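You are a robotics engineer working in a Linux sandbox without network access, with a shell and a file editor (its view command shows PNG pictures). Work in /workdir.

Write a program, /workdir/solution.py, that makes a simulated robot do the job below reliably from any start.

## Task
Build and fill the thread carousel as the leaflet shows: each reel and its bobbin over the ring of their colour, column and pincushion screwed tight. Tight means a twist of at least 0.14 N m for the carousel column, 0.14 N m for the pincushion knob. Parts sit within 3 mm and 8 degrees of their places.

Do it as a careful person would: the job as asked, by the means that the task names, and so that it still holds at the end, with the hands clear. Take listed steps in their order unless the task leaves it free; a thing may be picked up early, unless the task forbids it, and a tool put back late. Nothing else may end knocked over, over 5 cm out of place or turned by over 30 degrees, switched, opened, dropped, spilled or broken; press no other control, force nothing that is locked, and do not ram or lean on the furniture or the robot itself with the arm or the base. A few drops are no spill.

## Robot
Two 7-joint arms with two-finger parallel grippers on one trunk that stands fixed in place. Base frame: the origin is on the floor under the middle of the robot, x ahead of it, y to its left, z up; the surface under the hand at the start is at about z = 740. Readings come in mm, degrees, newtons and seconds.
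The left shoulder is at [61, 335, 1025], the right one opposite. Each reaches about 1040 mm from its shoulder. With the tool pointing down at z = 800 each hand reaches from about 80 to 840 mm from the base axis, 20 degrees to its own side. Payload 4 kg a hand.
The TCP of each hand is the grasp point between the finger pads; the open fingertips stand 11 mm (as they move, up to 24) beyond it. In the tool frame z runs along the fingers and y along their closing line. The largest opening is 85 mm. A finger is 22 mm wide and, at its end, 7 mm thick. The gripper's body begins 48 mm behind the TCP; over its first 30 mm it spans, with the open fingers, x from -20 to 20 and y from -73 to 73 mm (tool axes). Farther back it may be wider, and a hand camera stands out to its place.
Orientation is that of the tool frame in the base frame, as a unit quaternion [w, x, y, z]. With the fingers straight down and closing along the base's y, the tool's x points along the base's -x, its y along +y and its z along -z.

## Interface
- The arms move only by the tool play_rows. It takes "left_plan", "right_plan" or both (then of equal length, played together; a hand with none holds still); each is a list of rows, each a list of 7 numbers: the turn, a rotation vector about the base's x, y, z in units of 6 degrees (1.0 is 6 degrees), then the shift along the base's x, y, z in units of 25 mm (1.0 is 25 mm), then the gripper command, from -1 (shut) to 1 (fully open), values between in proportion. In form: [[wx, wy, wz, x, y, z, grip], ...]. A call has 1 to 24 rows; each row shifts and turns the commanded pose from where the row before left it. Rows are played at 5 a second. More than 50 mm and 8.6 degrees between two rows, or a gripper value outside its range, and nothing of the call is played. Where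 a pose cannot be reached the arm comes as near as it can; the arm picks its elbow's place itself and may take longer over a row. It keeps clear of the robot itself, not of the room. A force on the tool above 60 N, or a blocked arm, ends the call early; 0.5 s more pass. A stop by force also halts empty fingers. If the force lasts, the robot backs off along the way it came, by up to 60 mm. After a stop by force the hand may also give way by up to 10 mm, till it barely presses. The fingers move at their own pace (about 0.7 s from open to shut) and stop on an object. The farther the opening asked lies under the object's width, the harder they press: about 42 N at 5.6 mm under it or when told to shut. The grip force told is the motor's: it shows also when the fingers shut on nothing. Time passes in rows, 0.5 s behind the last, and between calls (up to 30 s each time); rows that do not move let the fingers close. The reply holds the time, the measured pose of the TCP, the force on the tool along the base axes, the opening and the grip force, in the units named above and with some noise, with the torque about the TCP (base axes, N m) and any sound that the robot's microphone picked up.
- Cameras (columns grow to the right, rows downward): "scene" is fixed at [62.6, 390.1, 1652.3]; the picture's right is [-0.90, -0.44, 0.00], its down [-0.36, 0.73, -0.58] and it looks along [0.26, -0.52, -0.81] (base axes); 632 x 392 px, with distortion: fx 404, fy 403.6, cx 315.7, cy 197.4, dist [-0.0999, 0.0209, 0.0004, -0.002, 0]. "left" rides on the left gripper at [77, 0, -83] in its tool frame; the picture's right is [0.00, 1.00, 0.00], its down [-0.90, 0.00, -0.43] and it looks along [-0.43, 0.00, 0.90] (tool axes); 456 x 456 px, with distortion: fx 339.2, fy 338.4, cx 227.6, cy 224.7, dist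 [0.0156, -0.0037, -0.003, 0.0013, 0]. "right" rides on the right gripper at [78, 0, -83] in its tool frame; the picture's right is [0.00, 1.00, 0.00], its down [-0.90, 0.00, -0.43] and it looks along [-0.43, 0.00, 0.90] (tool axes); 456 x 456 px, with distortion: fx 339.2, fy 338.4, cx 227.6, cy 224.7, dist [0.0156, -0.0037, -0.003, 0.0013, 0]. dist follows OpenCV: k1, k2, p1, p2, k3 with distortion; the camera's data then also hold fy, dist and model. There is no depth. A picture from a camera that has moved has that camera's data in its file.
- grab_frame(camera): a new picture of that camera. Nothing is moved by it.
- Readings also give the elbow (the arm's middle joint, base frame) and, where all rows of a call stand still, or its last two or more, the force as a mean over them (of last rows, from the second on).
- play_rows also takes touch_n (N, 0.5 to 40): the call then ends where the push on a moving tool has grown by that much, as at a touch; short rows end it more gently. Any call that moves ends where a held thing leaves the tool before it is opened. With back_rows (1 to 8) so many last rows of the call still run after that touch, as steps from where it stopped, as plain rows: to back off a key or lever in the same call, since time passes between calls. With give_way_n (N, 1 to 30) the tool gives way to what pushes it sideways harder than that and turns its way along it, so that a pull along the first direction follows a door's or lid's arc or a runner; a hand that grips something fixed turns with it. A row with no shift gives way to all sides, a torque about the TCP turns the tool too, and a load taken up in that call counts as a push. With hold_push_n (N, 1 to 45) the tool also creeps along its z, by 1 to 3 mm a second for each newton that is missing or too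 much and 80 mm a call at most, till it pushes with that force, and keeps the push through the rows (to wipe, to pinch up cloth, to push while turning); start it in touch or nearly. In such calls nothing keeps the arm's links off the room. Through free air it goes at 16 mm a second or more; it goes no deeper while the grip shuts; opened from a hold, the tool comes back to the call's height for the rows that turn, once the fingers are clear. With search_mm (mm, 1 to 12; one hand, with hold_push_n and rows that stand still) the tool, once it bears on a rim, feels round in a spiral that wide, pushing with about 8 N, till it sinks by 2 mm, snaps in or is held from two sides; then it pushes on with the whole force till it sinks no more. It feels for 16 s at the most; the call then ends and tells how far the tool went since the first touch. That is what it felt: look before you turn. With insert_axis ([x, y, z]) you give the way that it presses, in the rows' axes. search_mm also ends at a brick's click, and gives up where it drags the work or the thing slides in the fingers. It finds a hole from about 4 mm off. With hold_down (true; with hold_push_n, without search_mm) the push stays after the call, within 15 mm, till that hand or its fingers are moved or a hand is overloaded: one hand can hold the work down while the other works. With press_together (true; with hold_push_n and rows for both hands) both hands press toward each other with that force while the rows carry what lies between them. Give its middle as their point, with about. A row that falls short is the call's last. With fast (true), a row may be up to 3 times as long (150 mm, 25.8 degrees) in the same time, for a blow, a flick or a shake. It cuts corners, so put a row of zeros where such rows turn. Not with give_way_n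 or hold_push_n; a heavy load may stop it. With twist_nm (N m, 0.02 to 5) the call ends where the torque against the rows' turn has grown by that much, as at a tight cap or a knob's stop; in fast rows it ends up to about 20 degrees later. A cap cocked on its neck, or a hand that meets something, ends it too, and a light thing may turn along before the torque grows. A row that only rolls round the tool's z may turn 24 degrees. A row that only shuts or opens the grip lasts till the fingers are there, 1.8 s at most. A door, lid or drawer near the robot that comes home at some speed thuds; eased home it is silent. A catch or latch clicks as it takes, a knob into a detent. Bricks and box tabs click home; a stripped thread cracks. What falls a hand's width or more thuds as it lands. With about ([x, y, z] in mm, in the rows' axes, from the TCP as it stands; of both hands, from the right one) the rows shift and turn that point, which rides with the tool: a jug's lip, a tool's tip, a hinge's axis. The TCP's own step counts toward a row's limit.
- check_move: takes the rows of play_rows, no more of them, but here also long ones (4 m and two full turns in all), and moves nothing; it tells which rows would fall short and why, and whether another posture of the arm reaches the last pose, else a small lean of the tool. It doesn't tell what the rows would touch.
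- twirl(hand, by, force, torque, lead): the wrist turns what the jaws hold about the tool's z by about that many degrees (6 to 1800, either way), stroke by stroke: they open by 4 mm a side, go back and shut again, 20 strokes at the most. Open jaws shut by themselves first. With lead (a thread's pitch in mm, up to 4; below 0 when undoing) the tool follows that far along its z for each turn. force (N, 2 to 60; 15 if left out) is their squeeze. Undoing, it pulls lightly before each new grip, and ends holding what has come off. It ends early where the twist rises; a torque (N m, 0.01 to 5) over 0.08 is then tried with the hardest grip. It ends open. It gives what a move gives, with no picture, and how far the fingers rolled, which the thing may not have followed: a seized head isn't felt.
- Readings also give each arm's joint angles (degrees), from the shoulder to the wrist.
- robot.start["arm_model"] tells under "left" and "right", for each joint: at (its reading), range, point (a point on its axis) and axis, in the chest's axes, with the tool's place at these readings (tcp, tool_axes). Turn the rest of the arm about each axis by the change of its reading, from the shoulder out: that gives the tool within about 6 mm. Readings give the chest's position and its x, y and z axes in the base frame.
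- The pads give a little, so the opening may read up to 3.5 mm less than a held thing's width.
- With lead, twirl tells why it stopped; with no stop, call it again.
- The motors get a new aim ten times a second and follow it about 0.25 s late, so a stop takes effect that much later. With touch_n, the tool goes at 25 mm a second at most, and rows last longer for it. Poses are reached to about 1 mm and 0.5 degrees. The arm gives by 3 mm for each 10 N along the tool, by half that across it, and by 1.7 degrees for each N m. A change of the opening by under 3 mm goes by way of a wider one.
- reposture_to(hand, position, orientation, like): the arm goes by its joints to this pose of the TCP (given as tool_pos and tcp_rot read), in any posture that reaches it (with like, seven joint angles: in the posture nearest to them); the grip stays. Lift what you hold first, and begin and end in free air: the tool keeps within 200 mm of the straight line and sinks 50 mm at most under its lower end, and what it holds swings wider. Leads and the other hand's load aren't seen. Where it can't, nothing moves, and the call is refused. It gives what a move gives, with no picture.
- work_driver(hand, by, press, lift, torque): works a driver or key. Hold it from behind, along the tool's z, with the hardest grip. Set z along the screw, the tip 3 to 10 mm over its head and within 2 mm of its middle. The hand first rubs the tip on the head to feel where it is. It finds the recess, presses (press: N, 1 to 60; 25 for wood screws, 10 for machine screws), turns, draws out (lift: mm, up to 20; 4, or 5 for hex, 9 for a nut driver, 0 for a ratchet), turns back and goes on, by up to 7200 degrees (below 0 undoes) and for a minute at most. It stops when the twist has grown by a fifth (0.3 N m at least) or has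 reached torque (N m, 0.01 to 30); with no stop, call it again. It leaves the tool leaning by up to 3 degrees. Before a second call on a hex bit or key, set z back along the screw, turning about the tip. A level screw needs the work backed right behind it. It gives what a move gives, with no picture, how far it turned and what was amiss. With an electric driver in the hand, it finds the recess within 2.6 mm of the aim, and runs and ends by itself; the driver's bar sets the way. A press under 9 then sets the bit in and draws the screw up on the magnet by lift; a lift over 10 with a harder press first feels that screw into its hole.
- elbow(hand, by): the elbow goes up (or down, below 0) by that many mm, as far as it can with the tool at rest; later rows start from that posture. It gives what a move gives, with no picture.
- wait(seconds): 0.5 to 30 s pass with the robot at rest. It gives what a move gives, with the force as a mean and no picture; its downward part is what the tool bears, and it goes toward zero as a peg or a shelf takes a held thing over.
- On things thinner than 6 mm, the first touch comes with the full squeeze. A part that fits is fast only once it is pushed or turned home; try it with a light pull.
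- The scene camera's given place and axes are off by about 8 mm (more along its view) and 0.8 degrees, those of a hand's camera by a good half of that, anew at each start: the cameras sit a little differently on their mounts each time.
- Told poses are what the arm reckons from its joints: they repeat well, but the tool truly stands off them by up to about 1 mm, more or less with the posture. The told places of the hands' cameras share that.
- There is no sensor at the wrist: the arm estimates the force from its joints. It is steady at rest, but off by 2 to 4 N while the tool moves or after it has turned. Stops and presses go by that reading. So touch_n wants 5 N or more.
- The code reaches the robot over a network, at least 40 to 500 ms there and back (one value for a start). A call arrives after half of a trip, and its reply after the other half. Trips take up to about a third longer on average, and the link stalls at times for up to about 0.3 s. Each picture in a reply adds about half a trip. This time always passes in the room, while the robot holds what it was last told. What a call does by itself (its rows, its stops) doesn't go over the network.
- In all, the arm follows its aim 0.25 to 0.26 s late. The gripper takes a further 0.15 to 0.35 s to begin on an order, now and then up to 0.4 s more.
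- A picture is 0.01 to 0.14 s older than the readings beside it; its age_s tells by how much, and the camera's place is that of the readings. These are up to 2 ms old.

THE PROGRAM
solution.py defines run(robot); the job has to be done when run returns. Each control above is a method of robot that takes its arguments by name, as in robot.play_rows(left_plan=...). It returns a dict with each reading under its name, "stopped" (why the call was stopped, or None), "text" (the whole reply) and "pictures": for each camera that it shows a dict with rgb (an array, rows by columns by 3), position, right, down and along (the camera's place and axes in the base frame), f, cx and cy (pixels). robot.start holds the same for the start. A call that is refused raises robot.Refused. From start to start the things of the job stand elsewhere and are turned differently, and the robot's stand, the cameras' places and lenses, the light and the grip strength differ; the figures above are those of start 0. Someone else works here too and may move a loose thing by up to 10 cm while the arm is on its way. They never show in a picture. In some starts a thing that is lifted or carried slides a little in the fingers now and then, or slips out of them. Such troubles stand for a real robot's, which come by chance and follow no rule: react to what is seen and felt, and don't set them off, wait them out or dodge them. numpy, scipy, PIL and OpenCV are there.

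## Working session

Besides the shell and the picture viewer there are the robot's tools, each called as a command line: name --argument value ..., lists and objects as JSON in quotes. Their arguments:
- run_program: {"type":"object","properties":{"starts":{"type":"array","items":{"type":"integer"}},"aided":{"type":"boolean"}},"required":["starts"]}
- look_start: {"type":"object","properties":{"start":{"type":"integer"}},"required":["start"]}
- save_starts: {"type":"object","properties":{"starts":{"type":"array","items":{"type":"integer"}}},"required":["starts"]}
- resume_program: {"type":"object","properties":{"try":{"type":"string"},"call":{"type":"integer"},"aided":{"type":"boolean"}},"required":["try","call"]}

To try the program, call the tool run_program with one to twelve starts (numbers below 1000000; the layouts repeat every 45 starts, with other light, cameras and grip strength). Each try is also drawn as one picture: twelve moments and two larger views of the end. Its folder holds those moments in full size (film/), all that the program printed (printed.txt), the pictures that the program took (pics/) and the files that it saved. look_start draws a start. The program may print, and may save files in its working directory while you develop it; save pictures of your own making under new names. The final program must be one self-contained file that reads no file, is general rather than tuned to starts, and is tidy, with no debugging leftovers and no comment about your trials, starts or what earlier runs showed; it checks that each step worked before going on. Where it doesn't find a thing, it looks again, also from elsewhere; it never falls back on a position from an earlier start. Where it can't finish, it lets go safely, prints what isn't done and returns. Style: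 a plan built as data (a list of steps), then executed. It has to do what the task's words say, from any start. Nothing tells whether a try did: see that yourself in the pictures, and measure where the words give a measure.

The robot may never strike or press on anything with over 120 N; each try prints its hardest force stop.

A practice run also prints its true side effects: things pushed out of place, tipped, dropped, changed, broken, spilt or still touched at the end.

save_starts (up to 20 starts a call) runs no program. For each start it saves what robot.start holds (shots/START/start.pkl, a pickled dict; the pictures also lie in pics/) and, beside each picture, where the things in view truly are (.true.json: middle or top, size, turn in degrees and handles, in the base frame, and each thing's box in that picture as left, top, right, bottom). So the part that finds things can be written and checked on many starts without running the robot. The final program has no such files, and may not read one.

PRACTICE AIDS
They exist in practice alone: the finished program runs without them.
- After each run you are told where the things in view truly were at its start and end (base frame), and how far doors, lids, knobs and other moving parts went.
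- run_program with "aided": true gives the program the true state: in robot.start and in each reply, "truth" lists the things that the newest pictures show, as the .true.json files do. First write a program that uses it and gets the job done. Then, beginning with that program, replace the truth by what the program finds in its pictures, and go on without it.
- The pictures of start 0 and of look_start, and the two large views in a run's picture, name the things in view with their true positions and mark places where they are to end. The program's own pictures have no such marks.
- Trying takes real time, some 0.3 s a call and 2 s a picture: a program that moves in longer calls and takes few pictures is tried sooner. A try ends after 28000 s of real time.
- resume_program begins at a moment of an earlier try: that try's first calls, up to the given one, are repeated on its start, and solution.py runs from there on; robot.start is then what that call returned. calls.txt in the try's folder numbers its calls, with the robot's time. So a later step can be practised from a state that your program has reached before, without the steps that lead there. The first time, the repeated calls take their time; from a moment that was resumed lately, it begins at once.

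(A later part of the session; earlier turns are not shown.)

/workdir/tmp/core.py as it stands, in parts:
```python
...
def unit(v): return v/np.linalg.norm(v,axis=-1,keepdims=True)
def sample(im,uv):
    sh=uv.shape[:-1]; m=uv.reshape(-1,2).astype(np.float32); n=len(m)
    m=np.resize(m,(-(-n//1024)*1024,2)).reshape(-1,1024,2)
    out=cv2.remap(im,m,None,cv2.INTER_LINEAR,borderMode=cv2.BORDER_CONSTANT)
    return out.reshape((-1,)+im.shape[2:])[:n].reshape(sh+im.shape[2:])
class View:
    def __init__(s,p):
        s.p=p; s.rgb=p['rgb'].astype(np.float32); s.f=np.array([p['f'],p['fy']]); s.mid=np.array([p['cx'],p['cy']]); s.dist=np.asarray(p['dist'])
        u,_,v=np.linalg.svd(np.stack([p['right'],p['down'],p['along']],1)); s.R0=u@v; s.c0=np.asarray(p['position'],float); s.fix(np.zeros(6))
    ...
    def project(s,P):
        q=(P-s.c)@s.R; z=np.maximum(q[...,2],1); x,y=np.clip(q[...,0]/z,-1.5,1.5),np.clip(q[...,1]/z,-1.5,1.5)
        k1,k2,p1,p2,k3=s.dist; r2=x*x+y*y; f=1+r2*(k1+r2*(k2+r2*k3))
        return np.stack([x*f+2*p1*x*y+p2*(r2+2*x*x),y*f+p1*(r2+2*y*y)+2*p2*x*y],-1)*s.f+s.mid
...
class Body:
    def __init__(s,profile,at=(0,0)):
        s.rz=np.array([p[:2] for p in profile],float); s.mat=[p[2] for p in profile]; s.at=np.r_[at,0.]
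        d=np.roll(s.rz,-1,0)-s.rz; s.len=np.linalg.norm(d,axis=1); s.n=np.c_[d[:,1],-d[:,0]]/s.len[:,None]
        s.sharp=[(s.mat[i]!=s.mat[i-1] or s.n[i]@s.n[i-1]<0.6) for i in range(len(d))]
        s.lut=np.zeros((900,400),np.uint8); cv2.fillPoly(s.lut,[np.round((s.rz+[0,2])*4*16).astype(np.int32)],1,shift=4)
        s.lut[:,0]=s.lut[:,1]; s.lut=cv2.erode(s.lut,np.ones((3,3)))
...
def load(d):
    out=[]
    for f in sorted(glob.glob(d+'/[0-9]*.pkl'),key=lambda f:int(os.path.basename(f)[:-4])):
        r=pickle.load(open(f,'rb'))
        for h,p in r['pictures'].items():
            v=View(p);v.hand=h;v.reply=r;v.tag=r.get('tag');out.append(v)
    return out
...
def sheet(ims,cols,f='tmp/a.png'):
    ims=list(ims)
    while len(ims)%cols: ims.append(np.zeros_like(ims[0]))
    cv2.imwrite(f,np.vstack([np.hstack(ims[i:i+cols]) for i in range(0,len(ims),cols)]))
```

View /workdir/tmp/a.png

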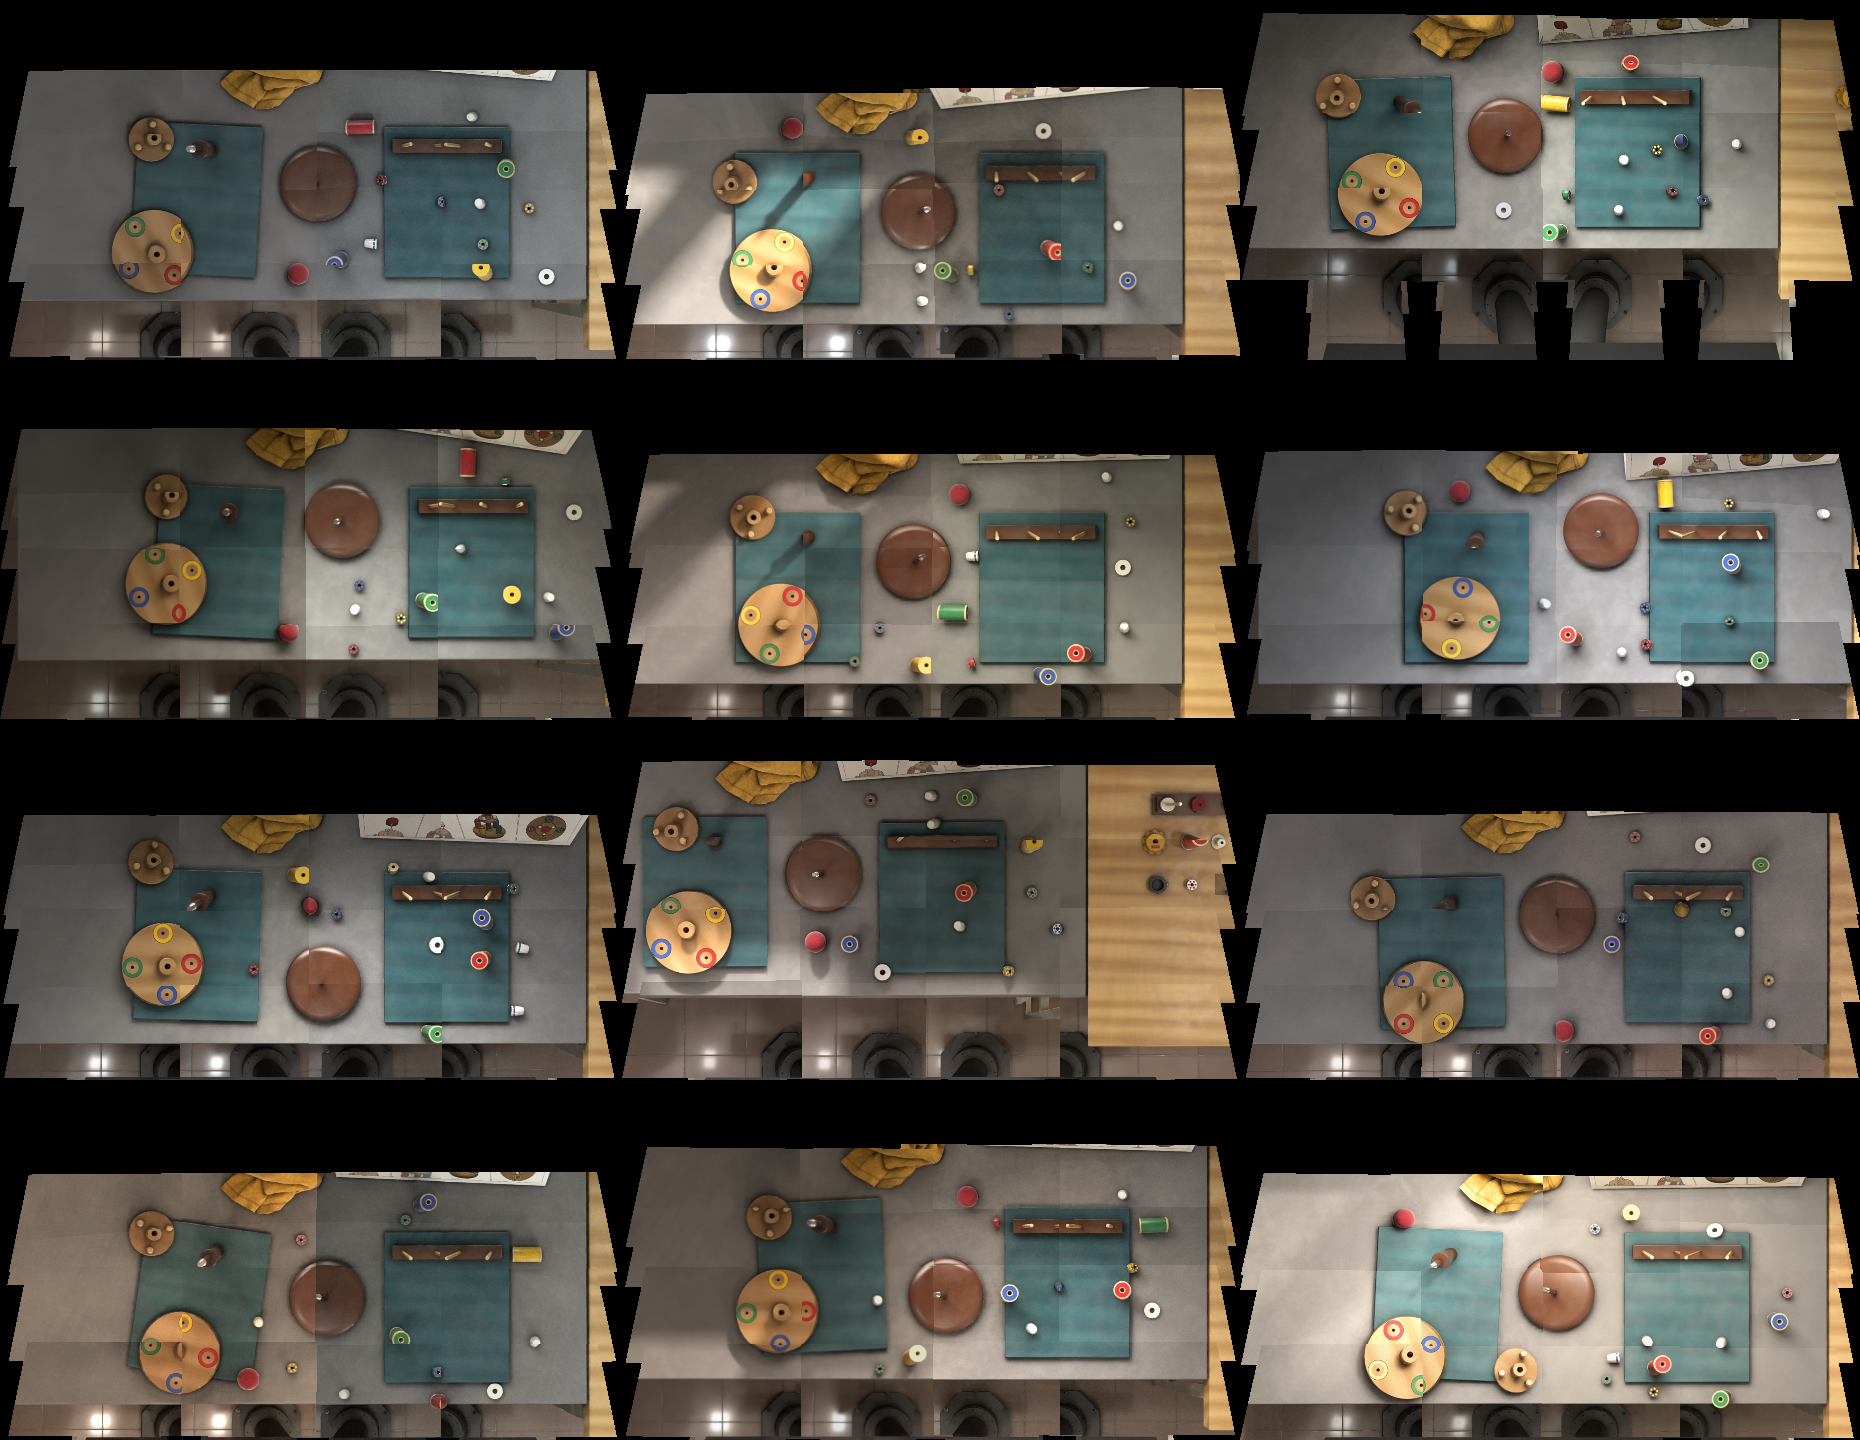

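View /workdir/tmp/a.png

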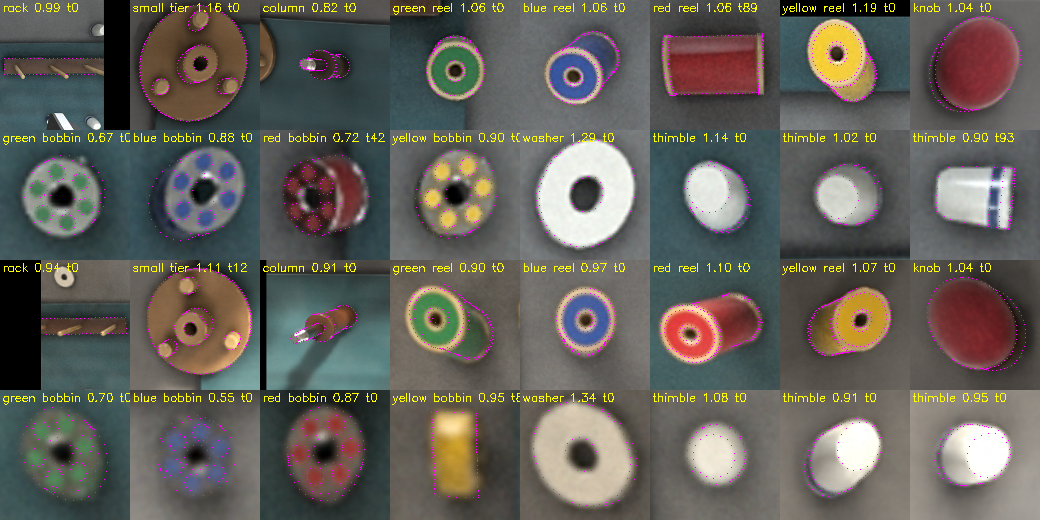

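```bash
cd /workdir; python3 - <<'E'
s=open('src/b_vision.py').read()
old=s[s.index("        shown = ((pixels > 3)"):s.index("        length, rays = norm(rays), unit(rays)")]
new='''        u, v = pixels.T
        shown = (u > 3) & (v > 3) & (u < self.rgb.shape[1] - 4) & (v < self.rgb.shape[0] - 4)
        rays = points - self.eye
        low = np.flatnonzero(shown & (v > self.centre[1] - 10))
        if len(low):
            slopes = 1 / (rays[low] @ self.tool_R + 1e-9).T[:, None]
            a, b = (self.boxes - (self.eye - self.tool_t) @ self.tool_R).transpose(1, 2, 0)[..., None] * slopes
            enter, leave = np.minimum(a, b).max(0), np.maximum(a, b).min(0)
            shown[low] = ~((enter < leave) & (enter < 1) & (leave > 0)).any(0)
        return shown & self.sees_past(points, others) if others else shown

    def sees_past(self, points, others):
        rays = points - self.eye
        shown = np.ones(len(points), bool)
'''
s=s.replace(old,new)
s=s.replace("def disc(","def disc(")
open('src/b_vision.py','w').write(s)
s=open('src/a_shapes.py').read()
s=s.replace("    return np.linalg.norm(v, axis=-1)","    return np.sqrt(np.einsum(\"...i,...i\", v, v))")
s=s[:s.index("def disc(")]+s[s.index("def make_shapes"):]
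open('src/a_shapes.py','w').write(s)
s=open('src/c_bench.py').read()
old=s[s.index("    def __init__(self, views, height, others=()):"):s.index("    def spots(")]
new='''    def __init__(self, views, height, others=()):
        self.points = (CELLS + height * UP).reshape(-1, 3)
        self.layers = [(view, np.flatnonzero(view.shows(self.points, others))) for view in views]

    def hide(self, thing):
        self.layers = [(view, cells[view.sees_past(self.points[cells], [thing])]) for view, cells in self.layers]

    @property
    def cover(self):
        cells = np.concatenate([cells for _, cells in self.layers])
        return np.bincount(cells, minlength=len(self.points)).reshape(CELLS.shape[:2])

    def of(self, paint):
        total = np.zeros(len(self.points))
        for view, cells in self.layers:
            total[cells] += sample(view.paints[paint], view.project(self.points[cells]))
        return (total.reshape(CELLS.shape[:2]) / np.maximum(self.cover, 1)).astype(np.float32)

'''
s=s.replace(old,new)
s=s.replace("def find_cloth(views, others):","def find_cloth(plan):").replace("    plan = Plan(views, TABLE + 15, others)\n    yellow","    yellow")
s=s.replace("def find_loose(bench, thing, views, others, plan=None, tilts=None, tries=5):","def find_loose(bench, thing, views, others, plan, tilts=None, tries=5):").replace("    plan = plan or Plan(views, TABLE + 5 + min(shape.height / 2, 22), others)\n","")
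s=s.replace("    for kind, colour in LOOSE:","    plan = Plan(views, TABLE + 16, bench.things)\n    for kind, colour in LOOSE:").replace("bench.things, tilts=(0,)","bench.things, plan, (0,)").replace("            bench.things.append(found)\n","            bench.things.append(found)\n            plan.hide(found)\n").replace("find_cloth(views, bench.things)","find_cloth(plan)")
open('src/c_bench.py','w').write(s)
E
sed -i "s/\[round(m.score,2) for m in b.mats\]/[int(m.score*100) for m in b.mats]/" tmp/t1.py
export OMP_NUM_THREADS=1; (python3 tmp/t1.py tmp/a.png runs/010_start1{44,47,49,52,63,66,69,70,72,75} > tmp/o1.txt 2>&1 &  python3 tmp/t1.py tmp/b.png runs/006_start* > tmp/o2.txt 2>&1; wait); cat tmp/o1.txt tmp/o2.txt
```

```text
144 21 t 2 14 mats [108, 87] leaf 122.0 105 92 111 112 109 112 118 113 84 89 112 117 97 104 76 97 96 122 110 96 105 ['small tier [-0.  -3.3 -1.2] tilt 0/0']
147 21 t 2 13 mats [103, 76] leaf 130.0 102 108 106 114 116 104 119 115 93 103 104 100 123 105 86 84 81 126 110 101 96 []
149 22 t 2 13 mats [108, 80] leaf 142.0 107 112 110 108 101 108 117 117 85 92 104 114 94 109 66 72 51 100 131 88 112 96 ['red bobbin [-0.7  1.8  4. ] tilt 0/90']
152 21 t 2 19 mats [101, 90] leaf 118.0 103 100 96 97 112 114 118 110 91 105 104 105 102 109 78 76 77 103 60 101 89 ['washer [   9.5 -121.3    0.6] tilt 0/0']
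163 22 t 2 16 mats [107, 81] leaf 102.0 103 113 105 108 109 106 120 112 95 97 109 115 105 103 57 73 90 76 132 106 95 96 ['green bobbin [-1.8  0.2 -5.1] tilt 0/37', 'yellow bobbin [ 1.9  0.  -4.4] tilt 0/35']
166 22 t 2 13 mats [91, 83] leaf 138.0 94 105 104 103 108 103 119 108 74 96 105 108 108 113 71 80 100 75 54 97 108 89 ['yellow bobbin [ 11.2 263.6   4.1] tilt 93/0', 'washer [-32.2 448.8  -8.7] tilt 0/0']
169 22 t 2 14 mats [96, 78] leaf 163.0 101 113 107 108 114 98 118 115 79 111 106 108 111 104 69 67 97 76 128 117 117 102 ['yellow bobbin [ -9.3 304.2   6.9] tilt 92/0']
170 22 t 2 16 mats [101, 64] leaf 142.0 99 109 108 110 112 99 115 114 77 101 105 106 103 107 81 90 81 80 119 111 97 100 ['yellow bobbin [ 75.1 117.8   5.3] tilt 92/0']
172 22 t 2 16 mats [102, 70] leaf 160.0 102 97 103 109 103 101 118 114 86 94 103 115 71 108 66 96 88 78 127 107 119 113 []
175 22 t 2 19 mats [106, 79] leaf 132.0 111 100 97 95 100 113 109 102 89 100 102 106 73 101 81 92 90 80 122 105 106 79 ['yellow reel [ 36.7 285.4 -11.6] tilt 90/0', 'yellow bobbin [ 41.6 165.6   6.1] tilt 84/0']
t45 22 t 2 10 mats [84, 88] leaf 149.0 92 110 111 111 107 104 113 107 94 95 99 93 114 112 63 65 80 83 124 105 112 101 []
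t46 21 t 2 16 mats [93, 79] leaf 138.0 80 101 102 105 106 103 115 108 86 105 99 109 103 109 61 66 72 68 56 101 109 ['washer [-288.7   58.8    9.4] tilt 0/0']
t47 20 t 1 13 mats [93, 81] leaf 140.0 80 95 96 106 104 88 106 99 75 96 97 99 100 101 50 69 68 69 52 51 ['foot [-5.7  1.9 -0.4] tilt 0/0', 'blue bobbin [-193.8   82.4    4.6] tilt 91/0', 'yellow bobbin [-144.2  -93.     3.8] tilt 107/0']
t48 22 t 1 16 mats [75, 83] leaf 116.0 80 95 93 97 94 104 108 104 80 98 103 109 98 92 68 78 90 62 52 101 83 61 ['large tier [ 2.1  2.8 -0.2] tilt 0/0', 'green reel [7.  1.8 0.5] tilt 13/0', 'green bobbin [ 1.9  1.8 -2.5] tilt 0/0', 'washer [-336.7  550.9   -5.7] tilt 0/22']
t49 22 t 2 15 mats [82, 68] leaf 147.0 79 90 99 103 101 106 116 105 88 101 95 113 90 111 68 84 68 61 55 106 93 97 ['yellow bobbin [ 99.5 162.1   3.5] tilt 103/0', 'washer [-390.9  377.     6.1] tilt 27/0']
t50 21 t 1 11 mats [88, 74] leaf 151.0 85 103 107 116 105 101 118 103 94 98 98 107 99 103 69 91 85 136 113 98 110 []
t51 22 t 2 15 mats [80, 65] leaf 153.0 79 93 97 98 98 100 116 110 93 105 88 93 110 98 66 71 59 70 118 103 85 63 ['yellow bobbin [189.5 308.5  -0.6] tilt 102/42']
t52 22 t 2 15 mats [90, 63] leaf 151.0 92 89 96 97 90 101 114 90 86 88 82 106 109 96 71 89 59 90 54 86 81 76 ['yellow bobbin [  11.  -198.1   -4.7] tilt 108/0', 'washer [-369.5   42.8    0.4] tilt 0/0']
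t53 21 t 2 15 mats [94, 72] leaf 139.0 77 99 108 107 106 100 115 102 91 92 103 116 111 109 67 64 95 60 96 94 55 ['washer [-255.7  420.8    5.7] tilt 29/0']
t54 21 t 2 21 mats [80, 64] leaf 152.0 61 29 30 8 8 97 106 100 90 83 98 95 77 102 52 52 75 56 82 77 71 ['peg [-21.6  -2.4  -1. ] tilt 0/0', 'peg [-20.4   0.8  -0.9] tilt 0/0', 'peg [-22.7   0.8  -0.9] tilt 0/0', 'peg [-24.1  -6.8  -1. ] tilt 0/0', 'foot [-4.   1.5 -0.2] tilt 0/0', 'yellow bobbin [  22.8 -160.7   -0.9] tilt 100/38', 'washer [ 408.  -591.7   -0. ] tilt 0/0']
t55 21 t 2 15 mats [93, 79] leaf 156.0 80 78 94 90 77 105 114 93 77 89 87 105 72 102 87 56 63 54 95 56 52 ['yellow bobbin [129.4 255.6   3.6] tilt 98/0', 'washer [-63.3 758.2   0.3] tilt 0/0']
t56 22 t 1 12 mats [87, 67] leaf 105.0 80 93 96 103 104 107 117 106 88 88 91 103 95 109 94 59 90 66 130 103 92 102 ['green reel [ 1.6 -1.   8.3] tilt 0/0', 'blue bobbin [1.4 3.7 8. ] tilt 0/0', 'yellow bobbin [402.  135.    2.8] tilt 99/0']
```

```bash
cd /workdir; rm -f tmp/a.png; cat > tmp/t2.py <<'E'
exec(open('/workdir/tmp/dev.py').read())
ims=[]
for a in sys.argv[1:]:
    d,name,paint=a.split(':'); V,T,cal=loadrun(glob.glob('runs/0*_start'+d)[0]); 
    b=pickle.load(open(glob.glob('runs/0*_start'+d)[0]+'/bench.pk','rb'))[0]; found=[Thing(*x) for x in b]
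    plan=Plan(V,756)
    for x in T:
        if name in x['name'] and not any(f.kind==name and norm(f.middle-x['centre'])<4 for f in found):
            c=np.array(x['centre']); print(a,c,x['tilt'])
            for v in best_views(V,c,(),2):
                u=v.project(c); k=3; M=np.array([[k,0,100-u[0]*k],[0,k,100-u[1]*k]])
                ims.append(cv2.warpAffine(v.raw[:,:,::-1],M,(200,200),flags=2))
                ps=np.dstack([v.paints[p] for p in (('blue','green','red') if paint=='c' else ('white',)*3)]); 
                if paint=='c': ps[...,1:]+=v.paints['yellow'][...,None]
                ims.append(cv2.warpAffine((ps.clip(0,1)*255).astype(np.uint8),M,(200,200),flags=2)); cv2.putText(ims[-1],a,(2,12),0,.4,(0,255,255))
sheet(ims,8)
E
python3 tmp/t2.py 144:bobbin:c 147:bobbin:c 152:bobbin:c 152:washer:w 166:washer:w 166:bobbin:c 169:bobbin:c 170:bobbin:c 175:reel:c 175:bobbin:c 46:washer:w 48:washer:w 49:washer:w 46:bobbin:c 50:bobbin:c
```

```text
144:bobbin:c [511. -32. 750.] 90
147:bobbin:c [ 659. -389.  750.] 90
152:washer:w [ 264. -269.  742.] 0
166:washer:w [399.  96. 751.] 0
166:bobbin:c [ 399. -155.  751.] 36
169:bobbin:c [ 381. -436.  746.] 0
170:bobbin:c [326.  37. 746.] 0
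175:reel:c [ 559. -183.  791.] 0
175:reel:c [ 559. -243.  791.] 0
175:reel:c [ 634. -157.  767.] 0
175:reel:c [ 559. -303.  791.] 0
175:reel:c [ 559. -363.  791.] 0
175:bobbin:c [ 278. -206.  746.] 0
46:washer:w [ 731. -272.  742.] 0
48:washer:w [ 606. -260.  748.] 22
49:washer:w [ 706. -171.  742.] 0
50:bobbin:c [ 585. -140.  746.] 0
```

View /workdir/tmp/a.png

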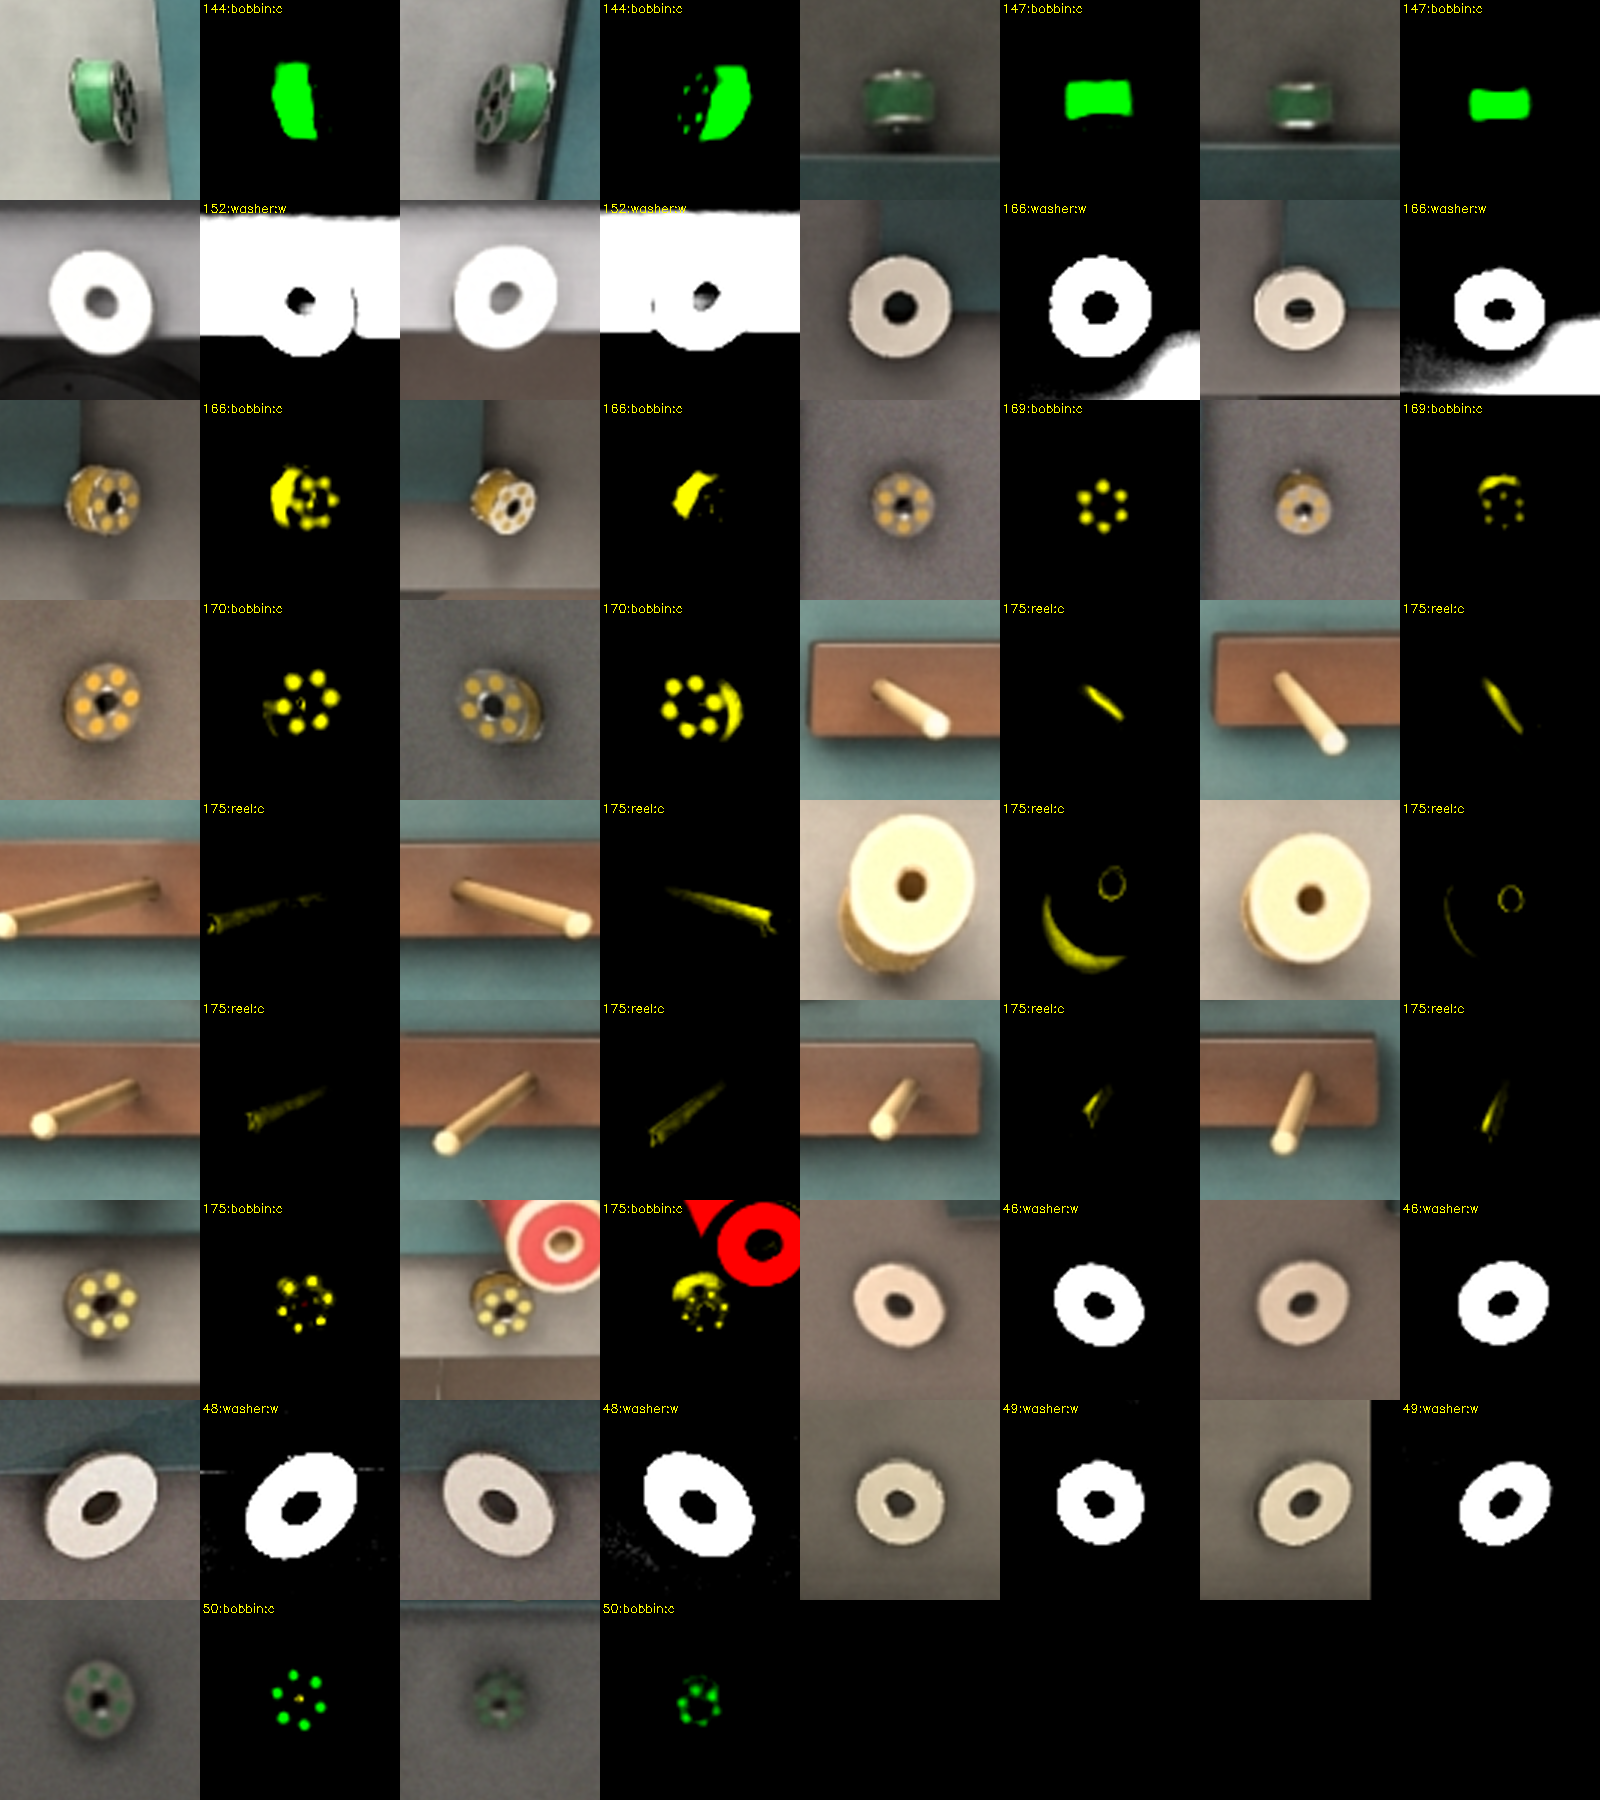

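```bash
cd /workdir; python3 - <<'E'
s=open('src/b_vision.py').read()
old=s[s.index("        rgb = np.minimum(self.rgb / white"):s.index("    def project(self")]
new='''        glare = ramp(self.rgb[..., 1], 220, 245)
        rgb = (self.rgb / (white + glare[..., None] * (1 - white))).astype(np.float32)
        hue, sat, _ = cv2.split(cv2.cvtColor(cv2.GaussianBlur(rgb, (0, 0), 0.6), cv2.COLOR_RGB2HSV))
        least = rgb.min(2).clip(0, 255).astype(np.uint8)
        strokes = (np.ones((1, 51)), np.ones((51, 1)), np.eye(37), np.eye(37)[::-1])
        streaks = np.max([cv2.morphologyEx(least, cv2.MORPH_OPEN, k.astype(np.uint8)) for k in strokes], 0)

        def hued(low, high, fade, full):
            off = abs(wrap(hue - (low + high) / 2)) - (high - low) / 2
            return ramp(off, fade, 0) * ramp(sat / (1 - 0.55 * glare), 0.12, full)

        pale = ramp(sat, 0.32, 0.2)
        paints = dict(red=hued(-12, 6, 8, 0.42), yellow=hued(42, 55 + 10 * glare, 7, 0.48),
                      green=hued(100, 155, 18, 0.25), blue=hued(215, 240, 14, 0.3), teal=hued(172, 202, 14, 0.22),
                      wood=hued(27, 39 + 15 * glare, 8, 0.27) * ramp(sat, 0.75, 0.6),
                      brown=hued(8, 24, 10, 0.25) * ramp(sat, 0.75, 0.6),
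                      white=pale * ramp(least / (cv2.medianBlur(least, 91) + 6.0), 1.05, 1.35),
                      speck=pale * ramp(least / (streaks + 6.0), 1.03, 1.4))
        paints["bare"] = np.maximum(ramp(sat, 0.27, 0.15), paints["teal"])
        self.paints = {name: image.astype(np.float32) for name, image in paints.items()}

'''
s=s.replace(old,new)
s=s.replace('PAINTS = ("red", "yellow", "green", "blue", "wood", "brown", "white", "teal", "grey")\n','')
open('src/b_vision.py','w').write(s)
s=open('src/a_shapes.py').read()
s=s.replace('''Lathe([(3.3, 0, "face"), (10.1, 0, "own"), (10.1, 11.5, "face"), (3.3, 11.5, None)])''','''Lathe([(3.3, 0, "face"), (10.1, 0, "steel"), (10.1, 1, "own"), (10.1, 10.5, "steel"),
                    (10.1, 11.5, "face"), (3.3, 11.5, None)])''')
open('src/a_shapes.py','w').write(s)
s=open('src/c_bench.py').read()
old=s[s.index("def find_cloth("):s.index("def find_pegs(")]
new='''def find_cloth(plan):
    """Points on a mound that covers the yellow cloth, and the cells under it."""
    yellow = cv2.morphologyEx((plan.of("yellow") > 0.3).astype(np.uint8), cv2.MORPH_CLOSE, np.ones((3, 3)))
    core = cv2.morphologyEx(yellow, cv2.MORPH_OPEN, cv2.getStructuringElement(cv2.MORPH_ELLIPSE, (9, 9)))
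    count, labels, stats, _ = cv2.connectedComponentsWithStats(core)
    if count < 2:
        return np.zeros((0, 3))
    heap = (labels == 1 + stats[1:, cv2.CC_STAT_AREA].argmax()).astype(np.uint8)
    for _ in range(5):
        heap |= cv2.dilate(heap, np.ones((3, 3))) & yellow
    heap |= cv2.dilate(heap, np.ones((41, 21))) & (plan.cover == 0)
    inset = cv2.distanceTransform(heap, cv2.DIST_L2, 3) * CELL
    return (CELLS + (TABLE + np.minimum(15 + 1.5 * inset, 100))[..., None] * UP)[heap > 0]


def find_loose(bench, thing, views, others, plan, tilts=None):
    """The best match for a loose thing, anywhere on the table where no other thing is known to be."""
    shape = thing.shape

    def vacant(point):
        on_cloth = len(bench.cloth) and norm((bench.cloth - point)[:, :2]).min() < 4
        return not on_cloth and bench.before_leaflet(point) > 8 and all(t.distance(point) > 3 for t in others)

    paint = thing.colour or {"white": "speck"}.get(shape.paint, shape.paint)
    spots = [s for s in plan.spots(paint, max(shape.radius, 8), 60) + (TABLE + 10) * UP if vacant(s)]
    found = []
    for spot in spots[:8]:
        near = best_views(views, spot, others, 3)
        if near:
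            match = locate(thing, spot, near, others, bench.floors(spot, shape.radius + 8), 10 + thing.size / 4,
                           tilts)
            found += [match] * vacant(match.middle)
        if found and found[-1].score > SURE:
            break
    return max(found, key=lambda t: t.score, default=None)


'''
s=s.replace(old,new).replace(", and the cells under it.",".")
s=s.replace("SEEN = 0.5  # the least score at which a thing counts as found","SEEN, SURE = 0.5, 0.85  # the scores at which a match counts, and at which the search ends")
s=s.replace("            plan.hide(found)\n    bench.cloth = find_cloth(plan)\n","            plan.hide(found)\n        if kind == \"knob\":\n            bench.cloth = find_cloth(plan)\n")
s=s.replace("(strength > 0.02)","(strength > 0.01)")
open('src/c_bench.py','w').write(s)
E
cat > tmp/all1.sh <<'E'
export OMP_NUM_THREADS=1 OPENBLAS_NUM_THREADS=1; (python3 tmp/t1.py tmp/a.png runs/010_start* > tmp/o1.txt 2>&1 &  python3 tmp/t1.py tmp/b.png runs/006_start* > tmp/o2.txt 2>&1; wait); cat tmp/o1.txt tmp/o2.txt
E
time sh tmp/all1.sh
```

```text
141 22 t 2 16 mats [92, 67] leaf 149.0 99 109 106 107 109 101 116 116 83 107 105 109 118 107 78 96 77 99 129 103 115 91 []
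142 22 t 2 15 mats [95, 75] leaf 148.0 94 117 112 110 109 96 112 111 92 91 99 111 107 107 85 68 95 98 134 108 91 89 ['yellow bobbin [-2.9  1.4 -0.3] tilt 81/90']
144 22 t 2 19 mats [108, 87] leaf 122.0 105 94 108 110 109 112 118 113 85 92 113 117 96 105 59 82 102 60 122 111 106 96 ['small tier [-0.  -3.3 -1.2] tilt 0/0', 'yellow bobbin [ 165.6 -161.2   -2.3] tilt 100/38']
147 22 t 2 15 mats [103, 76] leaf 130.0 102 107 106 113 116 105 119 115 93 104 105 100 120 108 52 92 91 92 126 101 96 110 ['green bobbin [ 0.2 -0.6  4.8] tilt 0/90']
149 22 t 2 16 mats [108, 80] leaf 142.0 107 113 110 108 101 108 117 117 85 93 106 115 93 112 81 81 57 100 131 112 89 96 ['red bobbin [-0.4 -3.1 -0.2] tilt 32/90']
152 22 t 2 18 mats [101, 90] leaf 118.0 103 100 96 97 112 114 118 110 91 106 105 106 102 112 91 83 82 103 99 101 89 82 []
163 22 t 2 18 mats [107, 81] leaf 102.0 103 111 105 108 109 106 120 112 95 99 110 116 105 106 77 78 94 94 132 107 96 98 []
166 22 t 2 15 mats [91, 83] leaf 138.0 95 104 104 103 108 103 119 108 75 98 107 109 109 115 81 88 100 79 123 96 108 89 []
169 22 t 2 13 mats [96, 78] leaf 163.0 101 113 106 108 114 98 118 115 79 111 108 109 112 107 81 74 100 88 128 117 118 102 []
170 22 t 1 12 mats [101, 64] leaf 142.0 99 109 108 110 112 99 115 114 77 102 107 110 104 110 90 96 91 93 119 98 111 99 []
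172 22 t 1 16 mats [102, 70] leaf 160.0 102 98 102 107 101 102 118 114 87 94 105 116 73 111 79 97 94 84 127 113 119 108 []
175 22 t 2 16 mats [106, 79] leaf 132.0 111 103 99 96 101 112 108 102 89 101 104 109 90 102 89 95 97 96 124 107 108 80 []
t45 22 t 2 11 mats [84, 88] leaf 149.0 92 109 111 111 107 104 113 107 94 95 102 94 115 115 77 77 90 93 123 105 112 101 []
t46 22 t 2 18 mats [93, 79] leaf 138.0 81 101 102 105 106 103 115 108 86 106 102 109 104 112 77 79 82 82 127 112 110 101 []
Traceback (most recent call last):
  File "/workdir/tmp/t1.py", line 4, in <module>
    t0=time.time(); V,T,cal=loadrun(d); t1=time.time(); b=Bench(); survey(b,V); t2=time.time()
                                                                   ~~~~~~^^^^^
  File "<string>", line 767, in survey
  File "<string>", line 731, in find_loose
TypeError: can't multiply sequence by non-int of type 'numpy.bool'
real	3m34.737s
user	4m16.933s
sys	0m2.782s
```

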